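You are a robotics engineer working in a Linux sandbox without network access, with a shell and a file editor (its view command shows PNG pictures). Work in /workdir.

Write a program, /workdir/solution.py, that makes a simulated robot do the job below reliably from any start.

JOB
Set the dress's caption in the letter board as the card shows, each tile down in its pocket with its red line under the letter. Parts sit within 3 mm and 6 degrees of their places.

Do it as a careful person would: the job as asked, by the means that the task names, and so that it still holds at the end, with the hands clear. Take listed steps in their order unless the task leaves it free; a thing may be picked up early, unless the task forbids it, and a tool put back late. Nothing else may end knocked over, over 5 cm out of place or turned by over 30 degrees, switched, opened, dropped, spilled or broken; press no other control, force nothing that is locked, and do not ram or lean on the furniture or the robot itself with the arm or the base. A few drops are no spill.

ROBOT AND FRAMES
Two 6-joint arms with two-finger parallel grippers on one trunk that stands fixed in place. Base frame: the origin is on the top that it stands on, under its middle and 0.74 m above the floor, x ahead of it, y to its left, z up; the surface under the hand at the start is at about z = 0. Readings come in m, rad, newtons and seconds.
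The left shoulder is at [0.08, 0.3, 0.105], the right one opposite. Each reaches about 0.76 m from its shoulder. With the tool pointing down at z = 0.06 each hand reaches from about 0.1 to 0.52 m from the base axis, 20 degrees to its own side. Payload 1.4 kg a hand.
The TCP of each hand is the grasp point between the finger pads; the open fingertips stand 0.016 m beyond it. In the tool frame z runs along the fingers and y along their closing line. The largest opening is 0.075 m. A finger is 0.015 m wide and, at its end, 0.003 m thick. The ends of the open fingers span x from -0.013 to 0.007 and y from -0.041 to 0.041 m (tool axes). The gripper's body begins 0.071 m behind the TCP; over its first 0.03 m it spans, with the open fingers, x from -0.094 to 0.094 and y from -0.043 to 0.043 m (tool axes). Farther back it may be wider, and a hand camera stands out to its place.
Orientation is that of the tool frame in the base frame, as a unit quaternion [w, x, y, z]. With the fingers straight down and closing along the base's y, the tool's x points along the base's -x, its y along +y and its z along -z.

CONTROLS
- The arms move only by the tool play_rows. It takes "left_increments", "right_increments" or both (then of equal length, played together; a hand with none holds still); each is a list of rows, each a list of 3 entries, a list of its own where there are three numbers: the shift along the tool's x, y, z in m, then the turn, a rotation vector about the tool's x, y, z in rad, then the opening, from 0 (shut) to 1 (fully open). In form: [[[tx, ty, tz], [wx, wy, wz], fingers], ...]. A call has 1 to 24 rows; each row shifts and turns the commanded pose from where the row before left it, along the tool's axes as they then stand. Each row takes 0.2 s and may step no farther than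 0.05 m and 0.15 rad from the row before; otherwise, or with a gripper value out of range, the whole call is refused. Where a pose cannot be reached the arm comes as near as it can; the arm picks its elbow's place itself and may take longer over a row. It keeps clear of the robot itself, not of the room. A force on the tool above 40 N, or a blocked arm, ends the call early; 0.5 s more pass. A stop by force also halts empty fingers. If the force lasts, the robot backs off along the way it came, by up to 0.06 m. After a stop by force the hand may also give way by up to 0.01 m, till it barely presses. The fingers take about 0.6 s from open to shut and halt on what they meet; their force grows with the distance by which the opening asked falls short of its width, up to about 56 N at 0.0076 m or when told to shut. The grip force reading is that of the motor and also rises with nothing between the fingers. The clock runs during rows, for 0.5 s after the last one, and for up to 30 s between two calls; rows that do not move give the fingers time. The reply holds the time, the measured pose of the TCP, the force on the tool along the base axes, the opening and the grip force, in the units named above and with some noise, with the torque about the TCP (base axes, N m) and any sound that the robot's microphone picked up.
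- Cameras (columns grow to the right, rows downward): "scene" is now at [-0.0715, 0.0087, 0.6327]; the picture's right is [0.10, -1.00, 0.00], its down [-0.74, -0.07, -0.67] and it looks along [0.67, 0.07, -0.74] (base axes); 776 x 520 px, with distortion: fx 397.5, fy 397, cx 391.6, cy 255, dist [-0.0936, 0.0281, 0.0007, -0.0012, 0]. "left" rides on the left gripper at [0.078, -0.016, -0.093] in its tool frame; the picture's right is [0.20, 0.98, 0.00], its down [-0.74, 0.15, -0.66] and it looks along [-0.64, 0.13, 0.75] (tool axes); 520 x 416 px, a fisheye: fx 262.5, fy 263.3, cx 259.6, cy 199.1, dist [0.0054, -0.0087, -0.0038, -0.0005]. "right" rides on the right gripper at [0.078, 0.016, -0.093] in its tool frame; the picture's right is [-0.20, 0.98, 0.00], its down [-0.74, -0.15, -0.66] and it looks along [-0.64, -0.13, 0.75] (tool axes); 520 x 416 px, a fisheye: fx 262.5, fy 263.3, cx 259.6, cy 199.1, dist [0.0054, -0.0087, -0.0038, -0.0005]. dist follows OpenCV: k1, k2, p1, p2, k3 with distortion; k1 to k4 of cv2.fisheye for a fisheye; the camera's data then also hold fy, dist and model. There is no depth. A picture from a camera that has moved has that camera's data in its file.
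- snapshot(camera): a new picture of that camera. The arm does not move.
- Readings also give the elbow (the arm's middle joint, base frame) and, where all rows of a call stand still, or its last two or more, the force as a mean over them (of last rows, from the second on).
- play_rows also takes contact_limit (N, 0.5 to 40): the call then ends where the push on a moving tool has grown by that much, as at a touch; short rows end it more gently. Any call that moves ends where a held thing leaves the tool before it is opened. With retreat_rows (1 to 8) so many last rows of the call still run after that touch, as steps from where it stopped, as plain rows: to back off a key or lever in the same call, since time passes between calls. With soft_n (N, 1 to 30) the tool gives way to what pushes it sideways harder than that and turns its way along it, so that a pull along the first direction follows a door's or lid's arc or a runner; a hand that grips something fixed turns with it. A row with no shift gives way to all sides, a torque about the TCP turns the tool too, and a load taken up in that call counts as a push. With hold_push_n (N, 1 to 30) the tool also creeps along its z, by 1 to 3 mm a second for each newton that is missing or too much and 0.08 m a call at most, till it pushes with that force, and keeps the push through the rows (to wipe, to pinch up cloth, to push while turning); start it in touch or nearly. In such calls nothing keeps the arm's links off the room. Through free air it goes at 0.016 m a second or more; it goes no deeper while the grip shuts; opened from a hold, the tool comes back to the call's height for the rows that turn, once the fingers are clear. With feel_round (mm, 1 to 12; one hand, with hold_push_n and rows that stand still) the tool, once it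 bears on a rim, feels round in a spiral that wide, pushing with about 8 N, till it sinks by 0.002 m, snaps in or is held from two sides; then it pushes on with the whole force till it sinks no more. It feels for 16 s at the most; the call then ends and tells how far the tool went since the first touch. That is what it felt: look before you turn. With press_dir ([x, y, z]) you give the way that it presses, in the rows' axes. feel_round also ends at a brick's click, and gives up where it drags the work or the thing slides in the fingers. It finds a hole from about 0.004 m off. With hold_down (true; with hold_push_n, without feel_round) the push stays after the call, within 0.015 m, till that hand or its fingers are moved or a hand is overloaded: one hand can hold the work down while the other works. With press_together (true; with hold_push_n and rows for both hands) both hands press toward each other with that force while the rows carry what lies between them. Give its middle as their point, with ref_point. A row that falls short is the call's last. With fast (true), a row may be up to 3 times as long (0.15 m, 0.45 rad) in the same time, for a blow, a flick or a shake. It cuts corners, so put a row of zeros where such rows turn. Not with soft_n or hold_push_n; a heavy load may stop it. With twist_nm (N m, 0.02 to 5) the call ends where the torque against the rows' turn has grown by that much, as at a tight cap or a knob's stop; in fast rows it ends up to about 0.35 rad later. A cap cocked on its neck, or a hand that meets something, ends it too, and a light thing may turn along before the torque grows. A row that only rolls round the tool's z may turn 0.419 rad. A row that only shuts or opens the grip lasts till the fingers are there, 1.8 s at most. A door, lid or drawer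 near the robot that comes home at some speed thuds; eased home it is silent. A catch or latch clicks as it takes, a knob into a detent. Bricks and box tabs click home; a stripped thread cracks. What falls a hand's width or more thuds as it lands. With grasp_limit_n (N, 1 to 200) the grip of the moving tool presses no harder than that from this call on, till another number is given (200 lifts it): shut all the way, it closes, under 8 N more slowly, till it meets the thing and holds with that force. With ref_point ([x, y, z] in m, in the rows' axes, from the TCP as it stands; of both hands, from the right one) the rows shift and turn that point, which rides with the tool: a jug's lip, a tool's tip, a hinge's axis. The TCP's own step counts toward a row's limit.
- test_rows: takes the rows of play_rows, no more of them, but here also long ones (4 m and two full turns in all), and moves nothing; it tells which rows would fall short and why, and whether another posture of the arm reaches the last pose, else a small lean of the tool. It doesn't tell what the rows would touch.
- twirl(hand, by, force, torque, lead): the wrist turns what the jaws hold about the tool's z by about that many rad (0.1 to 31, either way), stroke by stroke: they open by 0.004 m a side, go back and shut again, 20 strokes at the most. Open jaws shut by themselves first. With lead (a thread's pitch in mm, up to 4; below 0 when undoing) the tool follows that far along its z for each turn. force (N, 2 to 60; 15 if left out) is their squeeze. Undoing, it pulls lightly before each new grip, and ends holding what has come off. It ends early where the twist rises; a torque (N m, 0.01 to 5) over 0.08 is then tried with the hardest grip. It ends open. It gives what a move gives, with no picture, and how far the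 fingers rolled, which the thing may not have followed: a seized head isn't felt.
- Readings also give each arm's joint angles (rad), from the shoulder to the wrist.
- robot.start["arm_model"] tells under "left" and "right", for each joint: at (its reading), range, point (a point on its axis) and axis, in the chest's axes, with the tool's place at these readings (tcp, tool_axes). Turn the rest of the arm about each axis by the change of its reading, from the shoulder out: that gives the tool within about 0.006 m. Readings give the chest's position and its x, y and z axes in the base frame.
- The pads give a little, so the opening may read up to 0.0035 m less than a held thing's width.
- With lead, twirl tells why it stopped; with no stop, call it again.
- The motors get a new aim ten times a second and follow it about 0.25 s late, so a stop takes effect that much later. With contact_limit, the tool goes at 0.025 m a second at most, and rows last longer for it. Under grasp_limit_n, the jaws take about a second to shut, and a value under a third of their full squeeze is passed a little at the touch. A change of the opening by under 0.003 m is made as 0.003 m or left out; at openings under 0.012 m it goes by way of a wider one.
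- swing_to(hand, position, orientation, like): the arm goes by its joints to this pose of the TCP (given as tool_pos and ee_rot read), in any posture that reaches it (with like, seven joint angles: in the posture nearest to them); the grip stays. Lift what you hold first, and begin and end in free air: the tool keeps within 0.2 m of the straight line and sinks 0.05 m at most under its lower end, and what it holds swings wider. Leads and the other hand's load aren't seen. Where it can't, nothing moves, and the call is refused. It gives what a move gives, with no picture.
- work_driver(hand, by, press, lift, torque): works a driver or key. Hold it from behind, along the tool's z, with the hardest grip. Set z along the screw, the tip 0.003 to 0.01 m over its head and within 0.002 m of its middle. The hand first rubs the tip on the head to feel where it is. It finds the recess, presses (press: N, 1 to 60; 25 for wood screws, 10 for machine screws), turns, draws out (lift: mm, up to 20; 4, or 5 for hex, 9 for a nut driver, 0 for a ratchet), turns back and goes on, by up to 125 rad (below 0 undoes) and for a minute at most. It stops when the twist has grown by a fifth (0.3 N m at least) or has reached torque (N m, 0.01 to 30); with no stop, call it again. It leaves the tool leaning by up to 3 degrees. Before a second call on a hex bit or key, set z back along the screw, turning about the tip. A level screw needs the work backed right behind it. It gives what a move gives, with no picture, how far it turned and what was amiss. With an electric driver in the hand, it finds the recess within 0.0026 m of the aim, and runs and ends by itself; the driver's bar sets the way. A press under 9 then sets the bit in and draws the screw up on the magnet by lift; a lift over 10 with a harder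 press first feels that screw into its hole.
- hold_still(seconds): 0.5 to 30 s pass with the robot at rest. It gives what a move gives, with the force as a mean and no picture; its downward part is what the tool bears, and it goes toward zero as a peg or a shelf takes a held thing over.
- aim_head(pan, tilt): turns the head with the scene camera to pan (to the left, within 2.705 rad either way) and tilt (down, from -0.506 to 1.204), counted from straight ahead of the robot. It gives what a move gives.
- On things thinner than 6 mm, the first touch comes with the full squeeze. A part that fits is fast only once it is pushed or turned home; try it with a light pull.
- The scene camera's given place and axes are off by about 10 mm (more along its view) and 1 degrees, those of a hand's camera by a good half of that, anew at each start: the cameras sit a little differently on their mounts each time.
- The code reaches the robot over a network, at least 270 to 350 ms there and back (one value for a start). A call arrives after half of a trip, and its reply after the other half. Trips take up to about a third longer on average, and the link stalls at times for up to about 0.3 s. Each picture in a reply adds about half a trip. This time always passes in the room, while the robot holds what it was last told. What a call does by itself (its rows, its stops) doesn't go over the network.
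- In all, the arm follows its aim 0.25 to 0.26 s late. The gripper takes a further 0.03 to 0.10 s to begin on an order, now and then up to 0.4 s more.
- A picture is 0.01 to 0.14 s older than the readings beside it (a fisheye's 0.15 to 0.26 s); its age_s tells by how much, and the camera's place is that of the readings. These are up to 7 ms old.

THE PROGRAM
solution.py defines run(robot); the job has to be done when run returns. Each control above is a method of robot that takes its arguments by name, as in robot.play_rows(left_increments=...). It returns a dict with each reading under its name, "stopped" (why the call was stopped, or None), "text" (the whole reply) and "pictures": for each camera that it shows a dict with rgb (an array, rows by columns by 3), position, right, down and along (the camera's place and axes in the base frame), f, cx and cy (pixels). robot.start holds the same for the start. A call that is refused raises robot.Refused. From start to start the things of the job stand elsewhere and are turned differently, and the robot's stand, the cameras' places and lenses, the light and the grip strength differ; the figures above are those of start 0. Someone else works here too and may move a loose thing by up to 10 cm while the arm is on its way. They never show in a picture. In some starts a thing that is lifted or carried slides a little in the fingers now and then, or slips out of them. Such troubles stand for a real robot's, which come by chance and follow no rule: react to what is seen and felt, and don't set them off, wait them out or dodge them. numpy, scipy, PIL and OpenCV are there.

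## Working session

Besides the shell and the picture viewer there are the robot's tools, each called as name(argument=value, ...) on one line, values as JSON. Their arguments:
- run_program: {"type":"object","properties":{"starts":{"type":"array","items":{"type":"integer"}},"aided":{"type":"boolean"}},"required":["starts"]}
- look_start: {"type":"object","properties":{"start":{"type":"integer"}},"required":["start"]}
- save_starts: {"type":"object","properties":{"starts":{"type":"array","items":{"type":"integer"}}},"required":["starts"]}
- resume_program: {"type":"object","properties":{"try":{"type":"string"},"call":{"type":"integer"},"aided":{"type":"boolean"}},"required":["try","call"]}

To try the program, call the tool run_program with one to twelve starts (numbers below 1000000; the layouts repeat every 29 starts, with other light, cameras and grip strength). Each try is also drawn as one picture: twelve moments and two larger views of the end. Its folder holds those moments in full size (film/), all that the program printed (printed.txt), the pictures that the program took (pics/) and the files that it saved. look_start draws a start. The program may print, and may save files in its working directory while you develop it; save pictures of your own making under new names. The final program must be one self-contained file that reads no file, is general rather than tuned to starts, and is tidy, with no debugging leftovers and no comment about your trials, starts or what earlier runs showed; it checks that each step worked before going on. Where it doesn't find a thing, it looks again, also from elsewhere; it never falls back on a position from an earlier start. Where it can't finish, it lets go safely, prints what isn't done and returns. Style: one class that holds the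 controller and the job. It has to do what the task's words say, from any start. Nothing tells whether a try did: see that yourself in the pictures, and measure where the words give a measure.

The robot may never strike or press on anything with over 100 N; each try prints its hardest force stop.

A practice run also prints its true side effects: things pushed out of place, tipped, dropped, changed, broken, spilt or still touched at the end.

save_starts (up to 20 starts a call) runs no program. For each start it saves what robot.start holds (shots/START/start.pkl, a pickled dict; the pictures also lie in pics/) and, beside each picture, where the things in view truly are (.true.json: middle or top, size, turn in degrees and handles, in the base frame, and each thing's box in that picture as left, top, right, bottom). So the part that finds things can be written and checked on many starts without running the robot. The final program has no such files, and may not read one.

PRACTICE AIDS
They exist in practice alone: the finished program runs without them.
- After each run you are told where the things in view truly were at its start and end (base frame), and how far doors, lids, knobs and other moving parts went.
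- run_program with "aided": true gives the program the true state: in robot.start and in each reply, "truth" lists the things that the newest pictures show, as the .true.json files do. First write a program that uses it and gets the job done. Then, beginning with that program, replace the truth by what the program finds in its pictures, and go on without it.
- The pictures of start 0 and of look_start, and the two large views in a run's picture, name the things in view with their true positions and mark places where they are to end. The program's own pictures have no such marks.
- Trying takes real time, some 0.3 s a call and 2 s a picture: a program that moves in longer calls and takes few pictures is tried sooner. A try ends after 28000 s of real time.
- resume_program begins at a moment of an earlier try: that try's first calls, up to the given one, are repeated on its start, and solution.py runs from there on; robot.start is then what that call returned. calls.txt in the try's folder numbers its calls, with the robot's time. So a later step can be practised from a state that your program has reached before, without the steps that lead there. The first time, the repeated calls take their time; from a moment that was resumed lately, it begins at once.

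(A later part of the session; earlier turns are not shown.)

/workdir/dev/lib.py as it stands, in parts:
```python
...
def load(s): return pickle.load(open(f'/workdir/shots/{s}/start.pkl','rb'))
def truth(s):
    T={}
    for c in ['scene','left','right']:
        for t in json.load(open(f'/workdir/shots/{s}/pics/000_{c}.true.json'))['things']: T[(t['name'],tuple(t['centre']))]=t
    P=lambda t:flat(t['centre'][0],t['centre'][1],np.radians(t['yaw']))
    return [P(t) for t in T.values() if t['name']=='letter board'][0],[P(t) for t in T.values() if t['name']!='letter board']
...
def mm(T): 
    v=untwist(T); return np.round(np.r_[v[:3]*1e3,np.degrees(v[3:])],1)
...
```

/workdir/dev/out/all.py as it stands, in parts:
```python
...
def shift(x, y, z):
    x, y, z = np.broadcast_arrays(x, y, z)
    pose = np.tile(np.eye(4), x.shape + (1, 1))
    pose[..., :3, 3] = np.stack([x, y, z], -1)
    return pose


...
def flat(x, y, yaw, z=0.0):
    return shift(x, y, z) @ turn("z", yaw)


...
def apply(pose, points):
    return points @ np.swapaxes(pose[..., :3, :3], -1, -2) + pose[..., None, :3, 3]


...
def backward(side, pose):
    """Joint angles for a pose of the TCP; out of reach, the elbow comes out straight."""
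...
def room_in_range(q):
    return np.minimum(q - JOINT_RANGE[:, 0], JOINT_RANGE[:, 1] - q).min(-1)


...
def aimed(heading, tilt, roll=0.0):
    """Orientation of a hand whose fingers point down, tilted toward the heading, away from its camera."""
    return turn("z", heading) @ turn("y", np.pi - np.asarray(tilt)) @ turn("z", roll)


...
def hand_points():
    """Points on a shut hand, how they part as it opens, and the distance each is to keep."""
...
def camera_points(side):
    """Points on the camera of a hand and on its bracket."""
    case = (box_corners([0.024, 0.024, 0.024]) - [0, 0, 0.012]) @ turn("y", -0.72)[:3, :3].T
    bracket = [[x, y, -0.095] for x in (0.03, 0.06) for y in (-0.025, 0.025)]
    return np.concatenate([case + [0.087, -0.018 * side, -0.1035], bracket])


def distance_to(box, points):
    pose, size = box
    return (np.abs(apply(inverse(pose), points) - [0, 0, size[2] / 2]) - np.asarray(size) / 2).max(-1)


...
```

```bash
cd /workdir/dev; cat src/c_cam.py src/d_find.py
```

```text
# ---------------------------------------------------------------- cameras

def make_view(picture):
    axes = np.array([picture["right"], picture["down"], picture["along"]], float).T
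    pose = shift(*picture["position"])
    pose[:3, :3] = Rotation.from_matrix(axes).as_matrix()
    return Record(image=picture["rgb"].astype(np.float32), told=pose, pose=pose,
                  focal=np.array([picture["f"], picture["fy"]]),
                  centre=np.array([picture["cx"], picture["cy"]]),
                  dist=np.array(picture["dist"], float), fisheye=picture["model"] == "fisheye")


def project(view, points):
    """Pixels of points given in the camera's frame."""
    x, y, z = np.moveaxis(points, -1, 0)
    if view.fisheye:
        r = np.hypot(x, y) + 1e-12
        angle = np.minimum(np.arctan2(r, z), 1.6)
        gain = angle * np.polyval(np.append(view.dist[::-1], 1), angle ** 2) / r
        return np.stack([x * gain, y * gain], -1) * view.focal + view.centre
    k1, k2, p1, p2, k3 = view.dist
    x, y = x / np.maximum(z, 1e-3), y / np.maximum(z, 1e-3)
    r2 = x * x + y * y
    gain = np.polyval([k3, k2, k1, 1], np.minimum(r2, 3))
    return np.stack([x * gain + 2 * p1 * x * y + p2 * (r2 + 2 * x * x),
                     y * gain + 2 * p2 * x * y + p1 * (r2 + 2 * y * y)], -1) * view.focal + view.centre


def pixels_of(view, pose, points):
    """Pixels of points given in the frame of a thing that stands at pose."""
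    return project(view, apply(inverse(view.pose) @ pose, points))


def rays(view, pixels):
    """Directions, in the camera's frame, in which pixels look."""
    pixels = np.asarray(pixels, float).reshape(-1, 2)
    if view.fisheye:
        m = (pixels - view.centre) / view.focal
        seen = angle = np.hypot(*m.T) + 1e-12
        for _ in range(6):
            angle = seen / np.polyval(np.append(view.dist[::-1], 1), angle ** 2)
        return np.column_stack([m * (np.sin(angle) / seen)[:, None], np.cos(angle)])
    m = cv2.undistortPoints(((pixels - view.centre) / view.focal)[:, None], np.eye(3), view.dist)
    return np.column_stack([m[:, 0], np.ones(len(m))])


def on_plane(view, pixels, height):
    """Where the rays of pixels meet a level plane."""
    way = rays(view, pixels) @ view.pose[:3, :3].T
    length = (height - view.pose[2, 3]) / np.minimum(way[:, 2], -1e-3)
    return view.pose[:2, 3] + way[:, :2] * length[:, None]


def in_picture(view, pixels, border=0):
    size = np.array(view.image.shape[1::-1])
    inside = np.all((pixels >= border) & (pixels <= size - 1 - border), -1)
    if view.fisheye:
        inside &= np.linalg.norm(pixels - view.centre, axis=-1) < 1.04 * view.focal[0] - border
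    return inside


def sample(image, pixels):
    grid = np.clip(pixels, -1e4, 1e4).astype(np.float32).reshape(len(pixels), -1, 2)
    values = cv2.remap(image, grid, None, cv2.INTER_LINEAR, borderMode=cv2.BORDER_REPLICATE)
    return values.reshape(pixels.shape[:-1] + image.shape[2:])


def face_grid(half, step, z=0.0):
    """Points on a rectangle, row by row from its top left."""
    x, y = np.meshgrid(np.arange(-half[0] + step / 2, half[0], step),
                       np.arange(half[1] - step / 2, -half[1], -step))
    return np.stack([x, y, np.full_like(x, z)], -1)


def greenness(colour):
    return (colour[..., 1] - colour[..., 0]) / (colour.mean(-1) + 8)


def redness(colour):
    return (colour[..., 0] - colour[..., 1]) / (colour.mean(-1) + 20)


def creaminess(colour):
    return ((colour[..., 0] + colour[..., 1]) / 2 - colour[..., 2]) / (colour.mean(-1) + 20)


def blurred(image, sigma):
    return cv2.GaussianBlur(image, (0, 0), sigma)


def white_balance(view):
    """Gains for the colours that make the table come out a middle grey."""
    pixels = pixels_of(view, shift(0.42, 0, 0), face_grid([0.3, 0.45], 0.01).reshape(-1, 3))
    colours = sample(view.image, pixels)[in_picture(view, pixels, 4)]
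    colours = colours[colours.mean(-1) > 0.55 * np.percentile(colours.mean(-1), 85)]
    return (140 / np.median(colours, 0)).astype(np.float32)


def shadow(view, shapes, grow=0):
    """Mask of what convex shapes, given as points in the camera's frame, cover in the picture."""
    mask = np.zeros(view.image.shape[:2], np.uint8)
    for points in shapes:
        points = np.concatenate([points, ((points[:, None] + points) / 2).reshape(-1, 3)])
        if points[:, 2].max() > 0.01:
            pixels = np.clip(project(view, points), -2000, 2000).round().astype(np.int32)
            cv2.fillConvexPoly(mask, cv2.convexHull(pixels), 255)
    if grow:
        mask = cv2.dilate(mask, cv2.getStructuringElement(cv2.MORPH_ELLIPSE, (2 * grow + 1,) * 2))
    return mask


# ---------------------------------------------------------------- fitting models to edges
# A model is an array with a row for each point on an edge: place, direction along the edge,
# direction inward, and the look of the edge.

def rectangle(half, counts, reach=0.75):
    """Points on the sides of a rectangle, with the outward normal at each."""
    points, normals = [], []
    for normal in np.array([(1, 0), (-1, 0), (0, 1), (0, -1)]):
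        for along in np.linspace(-reach, reach, counts[abs(normal[0])]):
            points.append((normal + along * normal[::-1]) * half)
            normals.append(normal)
    return np.array(points, float), np.array(normals, float)


def level_edges(points, z, inward, look):
    zero = np.zeros(len(points))
    return np.column_stack([points, zero + z, inward[:, ::-1], zero, inward, zero, zero + look])


def board_edges(eye, empty):
    """Outline of the board, and of the floors of its empty pockets, as seen from eye."""
    above = eye[2] - BOARD_TOP
    points, normals = rectangle(BOARD_HALF, (48, 32), 0.96)
    outside = ((eye[:2] - points) * normals).sum(1) > 0
    outline = level_edges(points, np.where(outside, CHAMFER, BOARD_TOP - CHAMFER), -normals, DARKER)
    points, normals = rectangle(POCKET_HALF, (5, 6))
    centres = np.repeat(POCKETS[empty], len(points), 0)
    points, normals = centres + np.tile(points, (len(empty), 1)), np.tile(normals, (len(empty), 1))
    beyond = ((eye[:2] - points) * normals).sum(1)
    z = np.where(beyond < 0, POCKET_FLOOR, np.where(beyond > above, BOARD_TOP, BOARD_TOP - CHAMFER))
    points = points + normals * CHAMFER * (beyond > above)[:, None]
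    at_rim = points + (eye[:2] - points) * ((BOARD_TOP - z) / np.maximum(eye[2] - z, 1e-3))[:, None]
    seen = np.all(np.abs(at_rim - centres) < POCKET_HALF + 1.01 * CHAMFER, 1)
    return np.concatenate([outline, level_edges(points, z, normals, GREENER)[seen]])


def tile_edges(eye):
    """Outline of a tile, the rim of its face and the edges of its red line, as seen from eye."""
    edges = []
    for first, second in combinations(np.concatenate([np.eye(3), -np.eye(3)]), 2):
        along, out = np.cross(first, second), first + second
        middle = out * TILE / 2 + [0, 0, TILE[2] / 2]
        way = (eye - middle) / np.linalg.norm(eye - middle)
        least, most = sorted([way @ first, way @ second])
        if along.any() and (least < 0 < most or least > 0.15 and out[2] > 0):
            normal = out if least > 0 else np.cross(along, way) * (np.cross(along, way) @ out)
            normal = normal / np.linalg.norm(normal)
            length = np.abs(along) @ TILE
            for step in length * np.linspace(-0.38, 0.38, round(length / 0.004)):
                edges.append([*middle + ROUNDING * (normal - out) + step * along, *along,
                              *-(normal * [1, 1, least < 0]), DIFFERENT if least > 0 else CREAMIER])
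    if shows_face(eye):
        bar, out = rectangle(BAR_HALF, (6, 3))
        edges += list(level_edges(bar + [0, BAR_Y], TILE[2], -out, DARKER))
    return np.array(edges)


def shows_face(eye):
    return eye[2] - TILE[2] > 0.17 * np.linalg.norm(eye)


def find_edges(view, relative, edges, radius, hidden):
    """Search across each edge of a model: where it shows, the normal there, and what was in sight."""
    pixels = project(view, apply(relative, edges[:, :3]))
    along, inward = (project(view, apply(relative, edges[:, :3] + 1e-4 * edges[:, k:k + 3])) - pixels
                     for k in (3, 6))
    along /= np.linalg.norm(along, axis=1, keepdims=True) + 1e-12
    normal = along[:, ::-1] * [-1, 1]
    normal *= np.sign((normal * inward).sum(1))[:, None]
    steps = np.arange(-radius - 3, radius + 3.1, 0.5)
    lines = pixels[:, None] + steps[:, None] * normal[:, None]
    colour = np.mean([sample(view.image, lines + k * along[:, None]) for k in (-1, 0, 1)], 0)
    level, look, rows = colour[..., 1:].mean(-1), edges[:, 9:], np.arange(len(edges))

    def slope(values, sigma):
        return 2 * ndimage.gaussian_filter1d(values, sigma, axis=1, order=1)

    def peaks(values):
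        return (values >= np.roll(values, 1, 1)) & (values >= np.roll(values, -1, 1))

    light = slope(level, 1.5) / (ndimage.maximum_filter1d(level, 9, axis=1) + 20)
    response = np.select(
        [look == GREENER, look == DARKER, look == CREAMIER],
        [0.7 * slope(greenness(colour), 2), -light, np.abs(light) + 2 * slope(creaminess(colour), 2)], np.abs(light))
    strength = np.sqrt(np.maximum(response, 0)) * peaks(response) * (np.abs(steps) <= radius)
    best = np.argmax(strength / (1 + (steps / radius) ** 2), 1)
    found = strength[rows, best] > 0.14

    # Ratios pick an edge out but shift it toward the dark side, so the plain colours place it.
    change = slope(colour, 1.5)
    response = np.where(look == GREENER, response, (change * change[rows, best, None]).sum(-1))
    best = np.argmax(response * (np.abs(steps - steps[best, None]) < 1.6), 1).clip(1, len(steps) - 2)
    before, top, after = (response[rows, best + k] for k in (-1, 0, 1))
    offset = steps[best] + np.clip(0.25 * (before - after) / (before - 2 * top + after - 1e-9), -0.5, 0.5)
    visible = in_picture(view, pixels, 4)
    if hidden is not None:
        visible &= sample(hidden, pixels) == 0
    return pixels + offset[:, None] * normal, normal, found & visible & peaks(response)[rows, best], visible


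def fit_model(view, pose, model, sigma, radii, hidden=None, pivot=(0, 0, 0), start=None):
    """Refine the pose of a thing by its edges; sigma tells how far it may move about the pivot."""
    guess = inverse(view.pose) @ pose @ shift(*pivot)
    weight = 1 / np.asarray(sigma, float) ** 2
    relative = inverse(view.pose) @ (pose if start is None else start)
    for radius in radii:
        edges = model(inverse(relative)[:3, 3])
        pixels, normal, found, visible = find_edges(view, relative, edges, radius, hidden)
        if found.sum() < 8:
            return Record(pose=pose, share=0.0, count=0)
        points, pixels, normal = edges[found, :3], pixels[found], normal[found]
        for _ in range(4):
            seen = project(view, apply(relative, points))
            miss = ((seen - pixels) * normal).sum(1)
            rate = np.stack([((project(view, apply(relative, points + step)) - seen) * normal).sum(1)
                             for step in 1e-5 * np.eye(3)], 1) / 1e-5
            rate = np.hstack([rate, np.cross(points - pivot, rate)])
            trust = 1 / (1 + (miss / (0.3 * radius)) ** 2) ** 2
            strayed = untwist(inverse(guess) @ relative @ shift(*pivot))
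            information = rate.T @ (rate * trust[:, None])
            step = np.linalg.solve(information + np.diag(weight), -rate.T @ (trust * miss) - weight * strayed)
            relative = relative @ shift(*pivot) @ twist(step) @ inverse(shift(*pivot))
    count = np.count_nonzero(np.abs(miss) < 1.0)
    return Record(pose=view.pose @ relative, share=count / visible.sum(), count=count, information=information)


def search_model(view, pose, model, sigma, tries, hidden=None, pivot=(0, 0, 0), enough=0.8):
    """Fit a model from several guesses about pose, and keep the best fit that stays near it."""
    steps = np.random.default_rng(0).normal(0, sigma, (tries, 6))
    steps[0] = 0
    anchor, best = pose @ shift(*pivot), Record(pose=pose, share=0.0, count=0)
    for step in steps:
        guess = anchor @ twist(step) @ inverse(shift(*pivot))
        fit = fit_model(view, guess, model, sigma, (12, 12, 8, 5, 3, 2), hidden, pivot)
        fit.offset = untwist(inverse(anchor) @ fit.pose @ shift(*pivot))
        if fit.count > best.count and np.all(np.abs(fit.offset) < 5 * np.asarray(sigma)):
            best = fit
        if best.share > enough:
            break
    return best


def finger_edges(width):
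    """Outline of the two fingers as the hand's camera sees them, in the tool frame."""
    edges = []
    for mirror in ([1, 1, 1], [1, -1, 1]):
        corners = (FINGER_OUTLINE + [0, width / 2, 0]) * mirror
        middle = np.array([-0.005, width / 2 + 0.004, -0.03]) * mirror
        for a, b, count in zip(corners, corners[1:], (8, 10, 1, 3, 14)):
            for point in np.linspace(a, b, count + 2)[1:-1]:
                edges.append([*point, *(b - a), *(middle - point), DARKER])
    edges = np.array(edges)
    edges[:, 3:9] *= 30
    return edges


def hand_shapes(width):
    """Convex shapes that cover the fingers and the palm, in the tool frame."""
    finger = np.array([[x, width / 2 + y, z] for z, back, front, thick in
                       [(0.016, -0.007, 0.007, 0.003), (-0.06, -0.065, 0.015, 0.022)]
                       for x in (back, front) for y in (0, thick)])
    return [finger, finger * [1, -1, 1], box_corners([0.11, 0.14, -0.035]) + [-0.039, 0, -0.058]]


# ---------------------------------------------------------------- finding things

def green_outlines(view):
    """Hulls of the large dark green patches in a picture, for several ideas of green."""
    image = blurred(view.image, 1)
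    for least in (0.15, 0.22, 0.3, 0.1):
        mask = ((greenness(image) > least) & (image.mean(-1) < 100)).astype(np.uint8)
        for mask in (mask, cv2.morphologyEx(mask, cv2.MORPH_OPEN, np.ones((3, 3)))):
            contours = cv2.findContours(mask, cv2.RETR_LIST, cv2.CHAIN_APPROX_NONE)[0]
            hulls = sorted(map(cv2.convexHull, contours), key=cv2.contourArea, reverse=True)
            yield from (hull[:, 0] for hull in hulls[:6] if cv2.contourArea(hull) > 1500)


def find_board(view, model, hidden):
    """Fit of the board, wherever it lies in a picture from the head, or None."""
    best = None
    for hull in green_outlines(view):
        centre, size, angle = cv2.minAreaRect(on_plane(view, hull, BOARD_TOP).astype(np.float32))
        if np.abs(np.sort(size)[::-1] / (2 * BOARD_HALF) - 1).max() > 0.3:
            continue
        for flip in (0, np.pi):
            guess = flat(*centre, np.radians(angle) + flip + np.pi / 2 * (size[0] < size[1]))
            fit = search_model(view, guess, model, [0.008, 0.008, 0.004, 0.01, 0.01, 0.02], 4, hidden)
            if best is None or fit.count > best.count:
                best = fit
        if best.share > 0.75:
            break
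    return best if best and best.share > 0.5 and board_agrees(view, best.pose, hidden) else None


def board_agrees(view, pose, hidden):
    """Whether the board ends where pose says; a fit can be off by a whole pocket."""
    eye = (inverse(pose) @ view.pose)[:3, 3]
    points, normals = rectangle(BOARD_HALF, (20, 20), 0.9)
    facing = ((eye[:2] - points) * normals).sum(1) > 0
    outer, *inner = (pixels_of(view, pose, np.column_stack([points + out * normals, BOARD_TOP * ~(facing & (out > 0))]))
                     for out in (0.01, -0.002, -0.022))
    visible = np.linalg.norm(inner[0] - outer, axis=1) > 3
    for pixels in (inner[0], outer):
        visible &= in_picture(view, pixels, 4) & (sample(hidden, pixels) == 0)
    wrong = sample(view.image, np.array(inner))[..., 0].min(0) > 0.7 * sample(view.image, outer)[:, 0]
    wrong, visible = ((flags & visible).reshape(4, 20).sum(1) for flags in (wrong, visible))
    return not np.any((visible >= 6) & (wrong > 0.65 * visible))


def find_card(view):
    """Pose of the card in a picture from the head, or None."""
    points, normals = rectangle(PANEL_HALF, (30, 30), 0.9)
    edges = level_edges(points, 0, -normals, DARKER)
    corners = np.array([[-1, 1, 0], [1, 1, 0], [1, -1, 0], [-1, -1, 0]]) * np.append(PANEL_HALF, 0)
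    for hull in green_outlines(view):
        way = rays(view, hull)[:, :2]
        quad = np.array([way[np.argmax(way @ corner)] for corner in [(-1, -1), (1, -1), (1, 1), (-1, 1)]])
        solved, rotation, place = cv2.solvePnP(corners, quad, np.eye(3), None, flags=cv2.SOLVEPNP_IPPE)
        if not solved or not np.isfinite(rotation).all():
            continue
        guess = view.pose @ twist(np.concatenate([place, rotation])[:, 0])
        fit = fit_model(view, guess, lambda eye: edges, [0.02] * 3 + [0.1] * 3, (8, 5, 3, 2))
        foot = apply(fit.pose, corners[2:])[:, 2]
        if fit.share > 0.75 and 0.7 < lean_of(fit.pose) < 1.5 and np.abs(foot).max() < 0.05:
            return fit.pose
    return None


def read_glyph(view, pose, z=TILE[2], scale=1.0):
    """The ink on a tile's face above its red line, as a picture with two pixels to the millimetre."""
    points = face_grid([0.013, 0.013], 0.0005, z) + [0, 0.003, 0]
    points[..., :2] *= scale
    face = sample(view.image, pixels_of(view, pose, points)).mean(-1)
    return np.clip(1 - face / np.percentile(face, 85), 0, 1)


def read_card(view, pose):
    """The glyph for each pocket that the card shows filled; pockets with the same letter share one."""
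    glyphs = {}
    for pocket, centre in enumerate(CELLS):
        cell = pose @ shift(*centre, 0)
        face = sample(view.image, pixels_of(view, cell, face_grid([0.02, 0.026], 0.002)))
        if np.percentile(face.mean(-1), 75) > 90:
            glyph = read_glyph(view, cell, 0, CELL_SCALE)
            glyphs[pocket] = next((twin for twin in glyphs.values() if likeness(glyph, twin) > SAME_LETTER), glyph)
    return glyphs


def likeness(a, b):
    """Correlation of two glyphs at the best of some small shifts and stretches."""
    a, stretched = blurred(a, 1.6), (cv2.resize(b, size) for size in product((48, 52, 56), repeat=2))
    return max(cv2.matchTemplate(np.pad(blurred(b, 1.6), 8), a, cv2.TM_CCOEFF_NORMED).max() for b in stretched)


def red_lines(view, hidden):
    """Pixels of each red patch in a picture."""
    red = redness(blurred(view.image, 0.7)) * (hidden == 0)
    labels, _ = ndimage.label(red > 0.16, np.ones((3, 3)))
    for label, window in enumerate(ndimage.find_objects(labels), 1):
        patch = red[window] * (labels[window] == label)
        rows, columns = np.nonzero(patch > 0.5 * patch.max())
        if patch.max() > 0.22 and 5 <= len(rows) < 4000:
            yield np.column_stack([columns + window[1].start, rows + window[0].start])


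def learn_print(view, pose):
    """What is printed on a tile: the ink at points of its face, and the edges of its glyph."""
    points = face_grid(TILE[:2] / 2 - 0.001, 0.00025, TILE[2])
    face = sample(view.image, pixels_of(view, pose, points))[..., 1] + 1
    ink = 1 - face / blurred(cv2.dilate(face, np.ones((33, 33))), 12)
    glyph = (ink > 0.55 * np.percentile(ink, 95)) & (points[..., 1] > BAR_Y + 0.003)
    glyph[:4] = glyph[:, :4] = glyph[:, -4:] = False
    contours = cv2.findContours(glyph.astype(np.uint8), cv2.RETR_LIST, cv2.CHAIN_APPROX_NONE)[0]
    columns, rows = np.concatenate([np.zeros((0, 1, 2), int), *contours])[::12, 0].T
    ink = blurred(ink, 2)
    down, right = (slope[rows, columns] for slope in np.gradient(ink))
    inward = np.column_stack([right, -down]) / (np.hypot(right, down)[:, None] + 1e-9)
    edges = level_edges(points[rows, columns, :2], TILE[2], inward, DARKER)
    points = points[3::7, 3::7].reshape(-1, 3)
    x, y = 50 * points[:, :2].T
    shading = np.linalg.qr(np.column_stack([x ** 0, x, y, x * x, x * y, y * y]))[0]
    return Record(points=points, ink=ink[3::7, 3::7].ravel(), shading=shading, edges=edges)


def print_match(view, poses, printed):
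    """Correlation of a tile's print with what a picture shows of its face, apart from shading."""
    seen = -np.log(sample(view.image[..., 1], pixels_of(view, poses, printed.points)) + 15)
    seen, ink = (values - values @ printed.shading @ printed.shading.T for values in (seen, printed.ink))
    return seen @ ink / (np.linalg.norm(seen, axis=-1) * np.linalg.norm(ink) + 1e-9)


def seek_print(view, pose, printed, sigma):
    """The pose near a given one at which a picture best shows a tile's print."""
    random = np.random.default_rng(0)
    steps = np.concatenate([np.zeros((1, 6)), random.normal(0, 1.3, (300, 6))])
    for _ in range(4):
        poses = pose @ shift(0, 0, TILE[2]) @ twist(steps * sigma) @ shift(0, 0, -TILE[2])
        order = np.argsort(0.006 * (steps ** 2).sum(1) - print_match(view, poses, printed))[:14]
        steps = np.concatenate([steps[order[:4]], steps[order[0]] + random.multivariate_normal(
            np.zeros(6), 0.5 * np.cov(steps[order].T), 120)])
    return poses[order[0]]


def side_is_plain(view, pose, lowest):
    """Whether a picture shows one even colour where a tile at pose turns a side to the camera."""
    eye = (inverse(pose) @ view.pose)[:3, 3]
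    out = np.sign(eye) * (np.arange(3) == np.argmax(np.abs(eye[:2])))
    points = TILE * [out / 2 + out[[1, 0, 2]] * along + [0, 0, height]
                     for along, height in product(np.linspace(-0.3, 0.3, 7), np.linspace(0.15, 0.85, 7))]
    points = points[points[:, 2] > min(lowest + 0.002 - pose[2, 3], TILE[2] / 2)]
    dark, light = np.percentile(sample(view.image, pixels_of(view, pose, points)).mean(-1), (10, 90))
    return dark > 0.6 * light


def fit_tile(view, pose, hidden, sigma, printed=None, lowest=-1.0):
    """Refine the pose of a tile by its edges above the lowest height, and by its print if that is known."""
    def model(eye):
        edges = tile_edges(eye)
        edges = edges[apply(pose, edges[:, :3])[:, 2] > lowest]
        return np.concatenate([edges, printed.edges]) if by_print else edges

    eye = (inverse(pose) @ view.pose)[:3, 3]
    by_print = printed is not None and shows_face(eye)
    start = seek_print(view, pose, printed, sigma) if by_print else pose
    radii = (3, 2, 2) if by_print or np.linalg.norm(eye) > 0.2 else (6, 4, 3, 2)
    fit = fit_model(view, pose, model, sigma, radii, hidden, (0, 0, TILE[2]), start)
    if by_print:
        match = print_match(view, fit.pose[None], printed)[0]
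    else:
        match = shows_face(eye) or side_is_plain(view, fit.pose, lowest)
    fit.found = fit.share > 0.45 and fit.count > 12 and match > 0.55
    fit.clear = fit.share > 0.7 and fit.count > 20 and match > 0.8
    fit.faceless = not shows_face(eye)
    return fit


def follow_tile(view, pose, hidden, sigma, printed, lowest=-1.0):
    """Fit of a tile where it is expected or, if it fits much better there, somewhat farther off."""
    best = first = fit_tile(view, pose, hidden, sigma, printed, lowest)
    for step in np.random.default_rng(0).normal(0, 3 * sigma, (14, 6)):
        if best.clear or first.faceless and (first.found or pose[2, 3] < lowest):
            break
        fit = fit_tile(view, pose @ twist(step), hidden, 2 * sigma, printed, lowest)
        if fit.found and fit.count > max(1.2 * first.count * first.found, best.count * best.found):
            best = fit
    return best


def tile_at_line(view, pixels, height, hidden):
    """Fit of the tile that lies face up at a height and has its red line at these pixels."""
    points = on_plane(view, pixels, height + TILE[2])
    spread, axes = np.linalg.eigh(np.cov(points.T))
    if not 0.5 < np.sqrt(3 * spread[1]) / BAR_HALF[0] < 1.6:
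        return None
    yaw = np.arctan2(axes[1, 1], axes[0, 1])
    guesses = [flat(*points.mean(0), yaw + flip, height) @ shift(0, -BAR_Y, 0) for flip in (0, np.pi)]
    fits = [fit_tile(view, guess, hidden, PERCHED if height else LYING) for guess in guesses]
    return max(fits, key=lambda fit: fit.share)
```

```bash
cd /workdir/dev; cat sm.sh; ls ../runs | tail -25; for s in 51 52; do echo == $s; cat ../runs/023_start$s/printed.txt; grep -nE "STOPPED|DROPPED|MISHAP|TEXT|LOSE|BAD|REFUSED|TRAVEL" ../runs/023_start$s/*/trace.txt ../runs/023_start$s/trace.txt 2>/dev/null | cut -c1-260; done; cat r11.py
```

```text
#!/bin/bash
grep -E "PICK|DRAG|PULL|picked False|INSERT .* False|STOPPED|MISHAP|TRAVEL|LOSE|HEAD|SURVEY|BAD|DROP|TEXT|REFUSED|CAL|press False|align False" /workdir/runs/$1/trace.txt | sed -E 's/\.[0-9]([] ])/\1/g; s/ +/ /g; s/ inc-?0 / /; s/ w3[08]//' | cut -c1-${2:-110}
021_start62
021_start63
021_start70
021_start74
021_start77
022_start106
022_start99
023_start103
023_start128
023_start50
023_start51
023_start52
023_start53
023_start54
023_start55
023_start56
023_start57
023_start89
024_start54
025_start54
026_start54
027_start54
028_start54
029_start54
030_start54
== 51
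filled 17 calls 619 cpu 77 wall 1553 {'head': 1, 'survey': 1, 'pick': 22, 'stop': 1, 'mishap': 1, 'nogo': 1, 'unfit': 4, 'rest': 1, 'lose': 1, 'drop': 1, 'notin': 1, 'in': 17, 'down': 4, 'text': 2, 'refused': 1, 'inspect': 1}
../runs/023_start51/trace.txt:43: 112 STOPPED stopped in row 4 (left hand): the held thing left the tool; the commanded pose is now the measured one
../runs/023_start51/trace.txt:44: 113 MISHAP
../runs/023_start51/trace.txt:45: 113 TRAVEL FAILED left [560.4   5.1  72.3] [138.0 396.5 -96.8  26.8   8.5  37.5]
../runs/023_start51/trace.txt:48: 115 LOSE D [404.9 406.4  44.0]
../runs/023_start51/trace.txt:50: 116 DROPPED
../runs/023_start51/trace.txt:153: 207 TEXT left hand out of reach, approached as far as the arm can: row 23 (row 23: the arm would meet the robot's body; short by 0.004 m and 0.035 rad)
../runs/023_start51/trace.txt:154: 207 REFUSED swing_to it found no way there; nothing moved
../runs/023_start51/trace.txt:156: 210 TEXT left hand out of reach, approached as far as the arm can: row 2 (row 2: the arm would meet the robot's body; short by 0.004 m and 0.0 rad)
== 52
filled 17 calls 672 cpu 85 wall 1629 {'head': 3, 'survey': 2, 'pick': 22, 'in': 17, 'lose': 2, 'rest': 5, 'down': 5, 'nopick': 2, 'stop': 2, 'mishap': 1, 'unfit': 1, 'drop': 1, 'inspect': 1}
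../runs/023_start52/trace.txt:62: 127 LOSE R [426.2 469.7  -0.4]
../runs/023_start52/trace.txt:347: 410 STOPPED stopped in row 5 (left hand): the held thing left the tool; the commanded pose is now the measured one
../runs/023_start52/trace.txt:348: 411 STOPPED stopped (left hand): the held thing left the tool; the commanded pose is now the measured one
../runs/023_start52/trace.txt:349: 411 MISHAP
../runs/023_start52/trace.txt:352: 413 LOSE U [620.3 131.6  52.7]
../runs/023_start52/trace.txt:354: 414 DROPPED
from lib import *
from scipy.optimize import least_squares
R=np.load('out/self.npy'); hand,part=hand_points(); pts=np.concatenate([hand+.058*part,camera_points(1)])
a=np.radians(R[:,0]); P=shift(.06+R[:,4]*np.cos(a),.3+R[:,4]*np.sin(a),R[:,3])@aimed(a+np.radians(R[:,1]),np.radians(R[:,2]))
q=backward(1,P); W=apply(P,pts); m=.025*np.linalg.norm(pts,axis=1)
old=[(shift(0.06,0.3,0),s) for s in ([0.085,0.085,0.16],[0.1,0.24,0.025])]
g=np.min([distance_to(b,W) for b in old],0)-m; G=g.min(1); k=g.argmin(1)
print('in range',(room_in_range(q)>0).sum(),len(R)); print(np.percentile(G*1e3,(0,10,50,90,100)).round())
for i in np.argsort(-G)[:14].tolist()+np.argsort(G)[:4].tolist():
    r=np.hypot(W[i,:,0]-.06,W[i,:,1]-.3); j=r.argmin()
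    print(R[i,:5].round(3),'gap %.0f'%(G[i]*1e3),'pt',(pts[k[i]]*1e3).round(),'at',((W[i,k[i]]-[.06,.3,0])*1e3).round(),'q',np.degrees(q[i]).round())
```

```bash
cd /workdir/dev; cat > r12.py <<'E'
from lib import *
from scipy.optimize import least_squares, differential_evolution
R=np.load('out/self.npy'); hand,part=hand_points(); pts=np.concatenate([hand+.058*part,camera_points(1)])
a=np.radians(R[:,0]); P=shift(.06+R[:,4]*np.cos(a),.3+R[:,4]*np.sin(a),R[:,3])@aimed(a+np.radians(R[:,1]),np.radians(R[:,2]))
q=backward(1,P); W=apply(P,pts); m=.025*np.linalg.norm(pts,axis=1)
ok=room_in_range(q)>0.0
print(len(R),ok.sum(),[np.unique(R[:,k]) for k in range(4)])
def gaps(bs): return (np.min([distance_to(b,W) for b in bs],0)-m).min(1)
def rep(n,bs):
    G=gaps(bs)[ok]; print(n,np.percentile(G*1e3,(0,10,50,90,97,100)).round())
rep('old',[(shift(0.06,0.3,0),s) for s in ([0.085,0.085,0.16],[0.1,0.24,0.025])])
def mk(x): return [(shift(0.06,0.3,0),[x[0],x[0],x[1]]),(flat(0.06,0.3,np.pi/4),[x[0],x[0],x[1]]),(shift(.06,.3,0),[x[2],x[3],x[4]])]
def mk2(x): return [(shift(0.06,0.3,0),[x[0],x[5],x[1]]),(shift(.06,.3,0),[x[2],x[3],x[4]])]
def mk3(x): return [(shift(0.06,0.3,x[6]),[x[0],x[5],x[1]]),(shift(.06,.3,0),[x[2],x[3],x[4]]),(shift(0.06,0.3,0),[.085,.085,.16])]
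for n,f,bd in (('star',mk,[(.07,.15),(.12,.25),(.05,.12),(.15,.26),(.015,.04)]),('box',mk2,[(.07,.15),(.12,.25),(.05,.12),(.15,.26),(.015,.04),(.07,.15)]),('upper',mk3,[(.07,.17),(.05,.25),(.05,.12),(.15,.26),(.015,.04),(.07,.17),(0,.1)])):
    def c(x):
        G=gaps(f(x))[ok]; return np.mean(np.where(G>0,5*G,-G))
    r=differential_evolution(c,bd,maxiter=15,popsize=6,seed=0,polish=False); print(r.x.round(3),r.fun); rep(n,f(r.x))
E
time python r12.py
```

```text
207 207 [array([-90., -65., -45., -20.,   0.,  30.,  60.]), array([-100.,  -50.,    0.,   50.,  100.]), array([-25., -10.,  10.,  25.]), array([0.027, 0.07 ])]
old [-13.  -6.   3.  12.  18.  27.]
[0.097 0.169 0.091 0.201 0.04 ] 0.008863498992844315
star [-18. -10.  -4.   2.   6.  40.]
[0.11  0.169 0.067 0.254 0.04  0.103] 0.009914504308242082
box [-21. -13.  -5.   2.   7.  23.]
[0.107 0.122 0.074 0.232 0.036 0.104 0.047] 0.010351661266026966
upper [-19. -13.  -5.   2.   8.  30.]
real	0m13.083s
user	0m12.396s
sys	0m0.847s
```

```bash
cd /workdir/dev; ./sm.sh 023_start53 130 | head -70
```

```text
 8 HEAD board [417 55 -91] 17
 27 CAL left [ 0 0 0 5 -1 -3] [0 0 0] [-0 -0 -0 -8 7 -0] tiles 10
 49 CAL right [-0 -0 -0 2 0 -1] [-1 -0 -1] [-0 0 -0 5 3 -0] tiles 13
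 102 SURVEY 53 17 of 17 U:0.97(140,229,-0) D:0.99(254,116,-1) T:0.98(268,223,0) £:0.98(243,30,0) 2:0.99(442,-363,-1) E:0.99(237,-2
 102 PICK E [ 341 -149 -0] right q2 tilt20 -> 4 cost 0.2
 128 PICK V [410 270 -0] left q0 tilt15 -> 3 cost 0.1
 155 PICK L [ 657 -276 -0] right q2 tilt40 -> 2 cost 1.3
 181 align False
 196 MISHAP
 197 align False
 198 INSERT 2 False
 199 MISHAP
 199 TRAVEL FAILED right [ 561 -283 66] [ 52 216 -207 4 58 6]
 201 MISHAP
 201 TRAVEL FAILED right [ 551 -319 66] [ 22 243 -186 4 63 6]
 207 MISHAP
 210 PICK L [ 597 -241 0] right q2 tilt30 -> 2 cost 1.3
 213 LOSE L [ 597 -241 0]
 213 picked False 0.058 
 251 SURVEY 38 14 of 15 D:0.99(254,116,-1) E:0.99(236,-217,-1) £:0.98(243,30,0) 2:0.99(442,-363,-1) 5:0.98(543,-163,-2) 5:0.98(596
 251 PICK T [268 226 -0] left q0 tilt25 -> 5 cost 0.4
 274 PICK S [379 402 -0] left q0 tilt10 -> 11 cost 0.1
 297 PICK S [577 -48 -0] right q1 tilt30 -> 10 cost 0.8
 323 PICK U [139 229 -1] left q0 tilt-5 -> 18 cost 0.2
 327 STOPPED stopped in row 13 (left hand): the arm was blocked (arm near the robot's body); the commanded pose is now the measure
 327 TEXT left hand out of reach, approached as far as the arm can: row 13 (row 13: the arm would meet the robot's body; short by 
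 328 MISHAP
 328 TRAVEL FAILED left [139 229 71] [-24 -1 -9 0 -0 -0]
 328 picked False 0.0585 
 328 PICK U [139 229 -1] left q0 tilt15 -> 18 cost 0.8
 330 TEXT left hand out of reach, approached as far as the arm can: row 17 (row 17: the arm would meet the robot's body; short by 
 331 STOPPED stopped (left hand): the arm was blocked (arm near the robot's body); the commanded pose is now the measured one
 333 TEXT left hand out of reach, approached as far as the arm can: row 3 (row 3: the arm would meet the robot's body; short by 0.
 334 MISHAP
 336 picked False 0.0465 
 336 PICK U [141 227 -0] left q2 tilt5 -> [205 185] cost 1.2
 341 TEXT left hand out of reach, approached as far as the arm can: row 2 (row 2: the arm would meet the robot's body; short by 0.
 342 MISHAP
 344 picked False 0.046 
 344 PICK U [143 228 -0] left q3 tilt-25 -> [205 185] cost 1.6
 348 TEXT left hand out of reach, approached as far as the arm can: row 3 (row 3: the arm would meet the robot's body; short by 0.
 349 TEXT left hand out of reach, approached as far as the arm can: row 2 (row 2: the arm would meet the robot's body; short by 0.
 351 TEXT left hand out of reach, approached as far as the arm can: row 1 (row 1: the arm would meet the robot's body; short by 0.
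 352 MISHAP
 354 picked False 0.0418 
 354 PICK U [139 227 -1] left q0 tilt15 -> 18 cost 1.7
 356 TEXT left hand out of reach, approached as far as the arm can: row 17 (row 17: the arm would meet the robot's body; short by 
 357 STOPPED stopped (left hand): the arm was blocked (arm near the robot's body); the commanded pose is now the measured one
 359 TEXT left hand out of reach, approached as far as the arm can: row 2 (row 2: the arm would meet the robot's body; short by 0.
 360 MISHAP
 362 picked False 0.046 
 362 PICK U [142 228 -1] left q0 tilt-5 -> 18 cost 2.2
 363 STOPPED stopped in row 7 (left hand): the arm was blocked (arm near the robot's body); the commanded pose is now the measured
 363 TEXT left hand out of reach, approached as far as the arm can: row 7 (row 7: the arm would meet the robot's body; short by 0.
 364 MISHAP
 364 TRAVEL FAILED left [142 228 70] [ 1 -1 -27 -1 -4 0]
 364 picked False 0.058 
 364 PICK U [142 228 -1] left q2 tilt-5 -> [205 185] cost 2.3
 370 TEXT left hand out of reach, approached as far as the arm can: row 1 (row 1: the arm would meet the robot's body; short by 0.
 371 MISHAP
 373 picked False 0.0465 
 373 PICK U [142 228 -0] left q3 tilt-25 -> [205 185] cost 2.6
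 377 TEXT left hand out of reach, approached as far as the arm can: row 3 (row 3: the arm would meet the robot's body; short by 0.
 378 TEXT left hand out of reach, approached as far as the arm can: row 2 (row 2: the arm would meet the robot's body; short by 0.
 380 TEXT left hand out of reach, approached as far as the arm can: row 1 (row 1: the arm would meet the robot's body; short by 0.
 381 MISHAP
 383 picked False 0.0425 
 383 PICK U [139 227 -1] left q2 tilt5 -> [205 185] cost 3.0
 388 TEXT left hand out of reach, approached as far as the arm can: row 1 (row 1: the arm would meet the robot's body; short by 0.
 389 MISHAP
```

```bash
cd /workdir/dev; python - <<'E'
import numpy as np
R=np.load('out/self.npy')
for az in (-45,-20):
  for z in (.027,.07):
    print('az',az,'z',z)
    for t in (-25,-10,10,25):
        print('  tilt',t,' '.join(f'h{int(r[1])}:{r[4]*1e3:.0f}' for r in R if r[0]==az and r[3]==z and r[2]==t))
E
grep -l "self.npy" *.py; ls -t *.py | head -8; python - <<'E'
import json,glob,numpy as np
for s in range(29):
    fs=glob.glob(f'/workdir/shots/{s}/pics/*scene*.true.json')
    if not fs: continue
    d=json.load(open(fs[0]))
    if s==0: print(str(d)[:600])
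E
```

```text
az -45 z 0.027
  tilt -25 h-100:152 h100:114
  tilt -10 h-100:147 h-50:114 h0:141 h50:91 h100:118
  tilt 10 h-100:129 h-50:114 h0:184 h50:114 h100:121
  tilt 25 h-100:118 h-50:124 h0:205 h50:123 h100:125
az -45 z 0.07
  tilt -25 h-100:109 h100:111
  tilt -10 h-100:109 h-50:99 h0:114 h50:95 h100:112
  tilt 10 h-100:110 h-50:109 h0:164 h50:107 h100:110
  tilt 25 h-100:107 h-50:120 h0:199 h50:118 h100:106
az -20 z 0.027
  tilt -25 h-100:131 h100:113
  tilt -10 h-100:121 h-50:111 h0:141 h50:92 h100:117
  tilt 10 h-100:120 h-50:112 h0:184 h50:114 h100:120
  tilt 25 h-100:118 h-50:121 h0:204 h50:125 h100:116
az -20 z 0.07
  tilt -25 h-100:110 h100:110
  tilt -10 h-100:110 h-50:92 h0:113 h50:95 h100:110
  tilt 10 h-100:111 h-50:107 h0:165 h50:107 h100:108
  tilt 25 h-100:107 h-50:120 h0:202 h50:118 h100:106
r10.py
r11.py
r12.py
r12.py
r11.py
r10.py
x4.py
x3.py
q12.py
r9.py
x2.py
{'time_s': 0.0, 'things': [{'name': 'letter board', 'centre': [0.48, 0.0, 0.01], 'size': [0.302, 0.2, 0.019], 'yaw': -90.0, 'tilt': 0, 'foot_top_z': [0.0, 0.019], 'box': [351, 224, 511, 312]}, {'name': 'letter tile', 'centre': [0.317, 0.064, 0.01], 'size': [0.03, 0.038, 0.02], 'yaw': -92.0, 'tilt': 0, 'foot_top_z': [0.0, 0.02], 'box': [383, 316, 402, 341]}, {'name': 'letter tile', 'centre': [0.467, -0.334, 0.01], 'size': [0.03, 0.038, 0.02], 'yaw': 106.0, 'tilt': 0, 'foot_top_z': [0.0, 0.02], 'box': [585, 271, 610, 294]}, {'name': 'letter tile', 'centre': [0.428, -0.226, 0.01], 'size': [0.03, 
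```

```bash
cd /workdir/dev; cat p1.py; cat p3.py; cat lib.py; cat x4.py | head -60
```

```text
from lib import *
def fake(s):
    d=load(s); J=Typesetter(Record(start=d)); B,tl=truth(s); J.state[BOARD]=[B[0,3],B[1,3],yaw_of(B)]
    c=None
    for k in (s,s+29):
        try: v=make_view(load(k)['pictures']['scene'])
        except Exception: continue
        v.image*=white_balance(v); c=find_card(v)
        if c is not None:
            f=find_board(v,lambda e:board_edges(e,np.arange(21)),np.zeros(v.image.shape[:2],np.uint8)); c=B@inverse(f.pose)@c; break
    if c is None: c=flat(max(B[0,3]+.27,.7),B[1,3],-np.pi/2,.13)@turn('x',1.05); print('card guessed',s)
    J.card=Record(told=np.eye(4),relative=c); J.glyphs={p:0 for p in [0,1,2,3,4,5,7,8,9,10,11,14,15,16,18,19,20]}
    J.tiles=[Record(pose=T,failed=np.zeros(J.failed.shape[1:]),drags=0) for T in tl]; return J
def top(J,extra=(),k=520,title=''):
    im=np.full((500,620,3),255,np.uint8); P=lambda p:np.int32(np.stack([310-p[...,1]*k,490-p[...,0]*k],-1))
    for s in(1,-1):
        for r in(.62,.66,.70): cv2.circle(im,tuple(P(np.array([.06,.3*s]))),int(r*k),(220,220,220),1)
    for pose,size in J.boxes(): cv2.polylines(im,[cv2.convexHull(P(apply(pose,box_corners(size))))],True,(0,0,0),1)
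    for p in J.glyphs: cv2.polylines(im,[cv2.convexHull(P(apply(J.seat(p),box_corners(TILE))))],True,(0,160,0),1)
    for t in J.tiles: cv2.polylines(im,[P(apply(t.pose,np.array([[-.011,BAR_Y,0],[.011,BAR_Y,0]])))],False,(0,0,255),1)
    for T,c in extra: cv2.polylines(im,[cv2.convexHull(P(apply(T,box_corners(TILE))))],True,c,2)
    cv2.putText(im,title,(4,14),0,.5,0); return im
if __name__=='__main__':
  for s in map(int,sys.argv[1:]):
    J=fake(s); t=time.time(); G=J.grasps; tilt=(np.degrees(np.arccos(-G.pose[:,2,2]))*np.sign(-G.pose[:,2,0])).round().astype(int); inc=np.degrees(np.arcsin(G.pose[:,2,1])).round().astype(int); mis=np.degrees(np.arccos(abs(G.pose[:,:,1]).max(1))).round().astype(int)
    bad=[];hi=[]
    for T in J.tiles:
        c=J.pick_costs(T)
        if np.isinf(c.min()):
            reach=min(J.reach_cost(a,T.pose@G.pose).min() for a in J.arms)
            bad.append((*T.pose[:2,3].round(2).tolist(),round(float(np.hypot(T.pose[0,3]-.06,abs(T.pose[1,3])-.3)),3),'blocked' if reach<9 else 'far'))
        elif c.min()>1.5: k=c.min(0).argmin(); hi.append((int(tilt[k]),int(inc[k]),int(mis[k]),round(float(c.min()),1)))
    n=len(J.tiles); J.tiles=[]; o=J.pocket_order(); P=[]
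    for p in o:
        c=J.insert_costs(p)+G.to_pick; P.append((p,int(tilt[c.min(0).argmin()]) if c.min()<99 else 99,round(float(c.min()),1))); J.filled[p]=0
    print(s,n,'tiles',bad,hi,'pockets',[p for p in P if abs(p[1])>30],flush=True)
from p1 import *
def ori(T): return np.round(np.degrees([np.arctan2(T[1,2],T[0,2]),np.arccos(-T[2,2]),np.arctan2(T[2,1],-T[2,0])]))
ims=[]
for s in map(int,sys.argv[1:]):
    J=fake(s); t=time.time(); ex=[]
    aw=[t_ for t_ in J.tiles if J.is_awkward(t_)]; print(s,'awkward',len(aw),round(time.time()-t,1))
    for T in aw:
        t=time.time(); p=J.plan_rake(T); f=J.plan_fetch(T)
        print('  tile',mm(T.pose)[:2],'pick',J.pick_costs(T).min().round(2),'full',J.pick_costs(T,J.glyphs).min().round(2),'drag',np.round(p.cost,2),*((p.arm.name,p.way*1e3,ori(p.touch),J.joints(p.arm,p.touch)[0].round(2)) if p.cost<99 else ()),'fetch',getattr(f,'act',print).__name__,np.round(f.cost,1),round(time.time()-t,1))
    t=time.time(); w=max(np.min([J.reach_cost(a,J.seat(p)@J.grasps.pose) for a in J.arms]+J.grasps.to_insert) for p in J.glyphs); print('  worst pocket',w.round(2),round(time.time()-t,1))
    if w>2: p=J.plan_pull(); print('  pull',p.cost,p.pocket,p.arm.name,ori(p.touch))
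import glob,pickle,json,os,sys,time
open('/workdir/dev/out/all.py','w').write(''.join(open(_f).read() for _f in sorted(glob.glob('/workdir/dev/src/[a-y]_*.py'))))
exec(compile(open('/workdir/dev/out/all.py').read(),'/workdir/dev/out/all.py','exec'))
np.set_printoptions(precision=4,suppress=True,linewidth=170)
def load(s): return pickle.load(open(f'/workdir/shots/{s}/start.pkl','rb'))
def truth(s):
    T={}
    for c in ['scene','left','right']:
        for t in json.load(open(f'/workdir/shots/{s}/pics/000_{c}.true.json'))['things']: T[(t['name'],tuple(t['centre']))]=t
    P=lambda t:flat(t['centre'][0],t['centre'][1],np.radians(t['yaw']))
    return [P(t) for t in T.values() if t['name']=='letter board'][0],[P(t) for t in T.values() if t['name']!='letter board']
def bgr(im,k=1,g=1): return cv2.resize(np.clip(im*g,0,255).astype(np.uint8)[...,::-1],None,fx=k,fy=k,interpolation=cv2.INTER_CUBIC)
def dots(im,uv,k=1,c=(0,0,255),r=1):
    for u in uv.reshape(-1,2):
        if abs(u).max()<3000: cv2.circle(im,tuple(np.int32(np.round(((u+.5)*k-.5)*8))),r*8,c,-1,cv2.LINE_AA,3)
def grid(ims,n,name='a'):
    H=max(i.shape[0] for i in ims); W=max(i.shape[1] for i in ims); out=[]
    for i in ims:
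        if i.ndim==2: i=np.repeat(i[...,None],3,2)
        c=np.zeros((H,W,3),np.uint8); c[:i.shape[0],:i.shape[1]]=i; out.append(c)
    while len(out)%n: out.append(np.zeros((H,W,3),np.uint8))
    cv2.imwrite(f'/workdir/dev/out/{name}.png',np.vstack([np.hstack(out[k:k+n]) for k in range(0,len(out),n)]))
def mm(T): 
    v=untwist(T); return np.round(np.r_[v[:3]*1e3,np.degrees(v[3:])],1)
def scatter(x,y,g=None,xr=None,yr=None,title='',size=(420,280)):
    W,H=size; im=np.full((H,W,3),255,np.uint8); x=np.asarray(x,float); y=np.asarray(y,float)
    xr=xr or (x.min(),x.max()); yr=yr or (y.min(),y.max()); g=np.zeros(len(x),int) if g is None else g
    P=lambda a,b:(int((a-xr[0])/(xr[1]-xr[0])*(W-20)+10),int(H-10-(b-yr[0])/(yr[1]-yr[0])*(H-20)))
    cv2.line(im,P(xr[0],0),P(xr[1],0),(180,)*3); cv2.line(im,P(0,yr[0]),P(0,yr[1]),(180,)*3); cv2.rectangle(im,(0,0),(W-1,H-1),0)
    for a,b,k in zip(x,y,g): cv2.circle(im,P(np.clip(a,*xr),np.clip(b,*yr)),2,[(0,0,255),(0,160,0),(255,0,0),(0,0,0),(200,0,200),(0,160,220)][int(k)%6],-1)
    cv2.putText(im,f'{title} x{np.round(xr,1)} y{np.round(yr,1)}',(4,14),0,.42,0); return im
import pickle
def run(robot):
    r=robot.hold_still(seconds=0.5); C=shift(0.22,0.4,0.12)@aimed(.55,0)
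    robot.swing_to(hand='left',position=[.26,.3,.12],orientation=[0,0,1,0]); C=shift(.26,.3,.12)@aimed(0,0); out=[]
    for az,h,t,z in product((-90,-65,-45,-20,0,30,60),(-100,-50,0,50,100),(-25,-10,10,25),(.027,.07)):
        a=np.radians(az); R=aimed(a+np.radians(h),np.radians(t)); pos=lambda r,z:shift(.06+r*np.cos(a),.3+r*np.sin(a),z)@R
        P=[C,pos(.27,.12),pos(.27,z),pos(.06,z)]; rows=[untwist(inverse(A)@B) for A,B in zip(P,P[1:])]
        try: rep=robot.test_rows(left_increments=[[v[:3].tolist(),v[3:].tolist(),.77] for v in rows])
        except robot.Refused as e: out.append((az,h,t,z,str(e))); continue
        out.append((az,h,t,z,rep['text']))
    pickle.dump(out,open('self.pkl','wb')); print(out[90][-1][:500])
```

```bash
cd /workdir/dev; cat > r13.py <<'E'
from p1 import *
for s in range(29):
    B,tl=truth(s)
    n=[(mm(T)[[0,1,5]].tolist(),round(1e3*float(np.hypot(T[0,3]-.06,abs(T[1,3])-.3)))) for T in tl if np.hypot(T[0,3]-.06,abs(T[1,3])-.3)<.17]
    if n: print(s,n)
E
python r13.py; python - <<'E'
import pickle,glob
f=glob.glob('/workdir/runs/*/self.pkl'); print(f)
o=pickle.load(open(f[-1],'rb'))
for k in (90,91,60): print(o[k])
print({x[-1][:60] for x in o})
E
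```

```text
1 [([179.0, -370.0, 167.0], 138)]
2 [([190.0, 210.0, 63.0], 158)]
4 [([141.0, -241.0, 22.0], 100), ([218.0, -309.0, -74.0], 158)]
6 [([188.0, 238.0, 122.0], 142)]
8 [([213.0, 281.0, -38.0], 154)]
10 [([188.0, 273.0, -160.0], 131)]
11 [([180.0, 199.0, 179.0], 157)]
13 [([208.0, 233.0, -144.0], 162)]
14 [([195.0, 208.0, 144.0], 163)]
22 [([210.0, 326.0, -33.0], 152)]
24 [([137.0, 228.0, 30.0], 105)]
25 [([157.0, 227.0, -139.0], 121), ([202.0, -322.0, 82.0], 144)]
26 [([221.0, 273.0, 117.0], 163)]
28 [([210.0, 227.0, 125.0], 167)]
['/workdir/runs/030_start54/self.pkl']
(-45, -50, -10, 0.027, "left hand would fall short: row 3 (row 3: the arm would meet the robot's body; short by 0.054 m and 0.0 rad; no clear posture reaches the last pose from here)")
(-45, -50, -10, 0.07, "left hand would fall short: row 3 (row 3: the arm would meet the robot's body; short by 0.039 m and 0.0 rad; no clear posture reaches the last pose from here)")
(-65, 0, 10, 0.027, "left hand would fall short: row 3 (row 3: the arm would meet the robot's body; short by 0.124 m and 0.0 rad; no clear posture reaches the last pose from here)")
{'left hand would fall short: row 2, 3 (row 2: the arm would m', 'left hand would fall short: row 1, 2, 3 (row 1: joint 4, 6 a', 'left hand would fall short: row 1, 3 (row 1: joint 4 at its ', 'left hand would fall short: row 1, 2, 3 (row 1: joint 4 at i', 'left hand would fall short: row 1, 2, 3 (row 1: the arm woul', 'left hand would fall short: row 3 (row 3: the arm would meet', 'left hand would fall short: row 1, 2, 3 (row 1: joint 6 at i'}
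```

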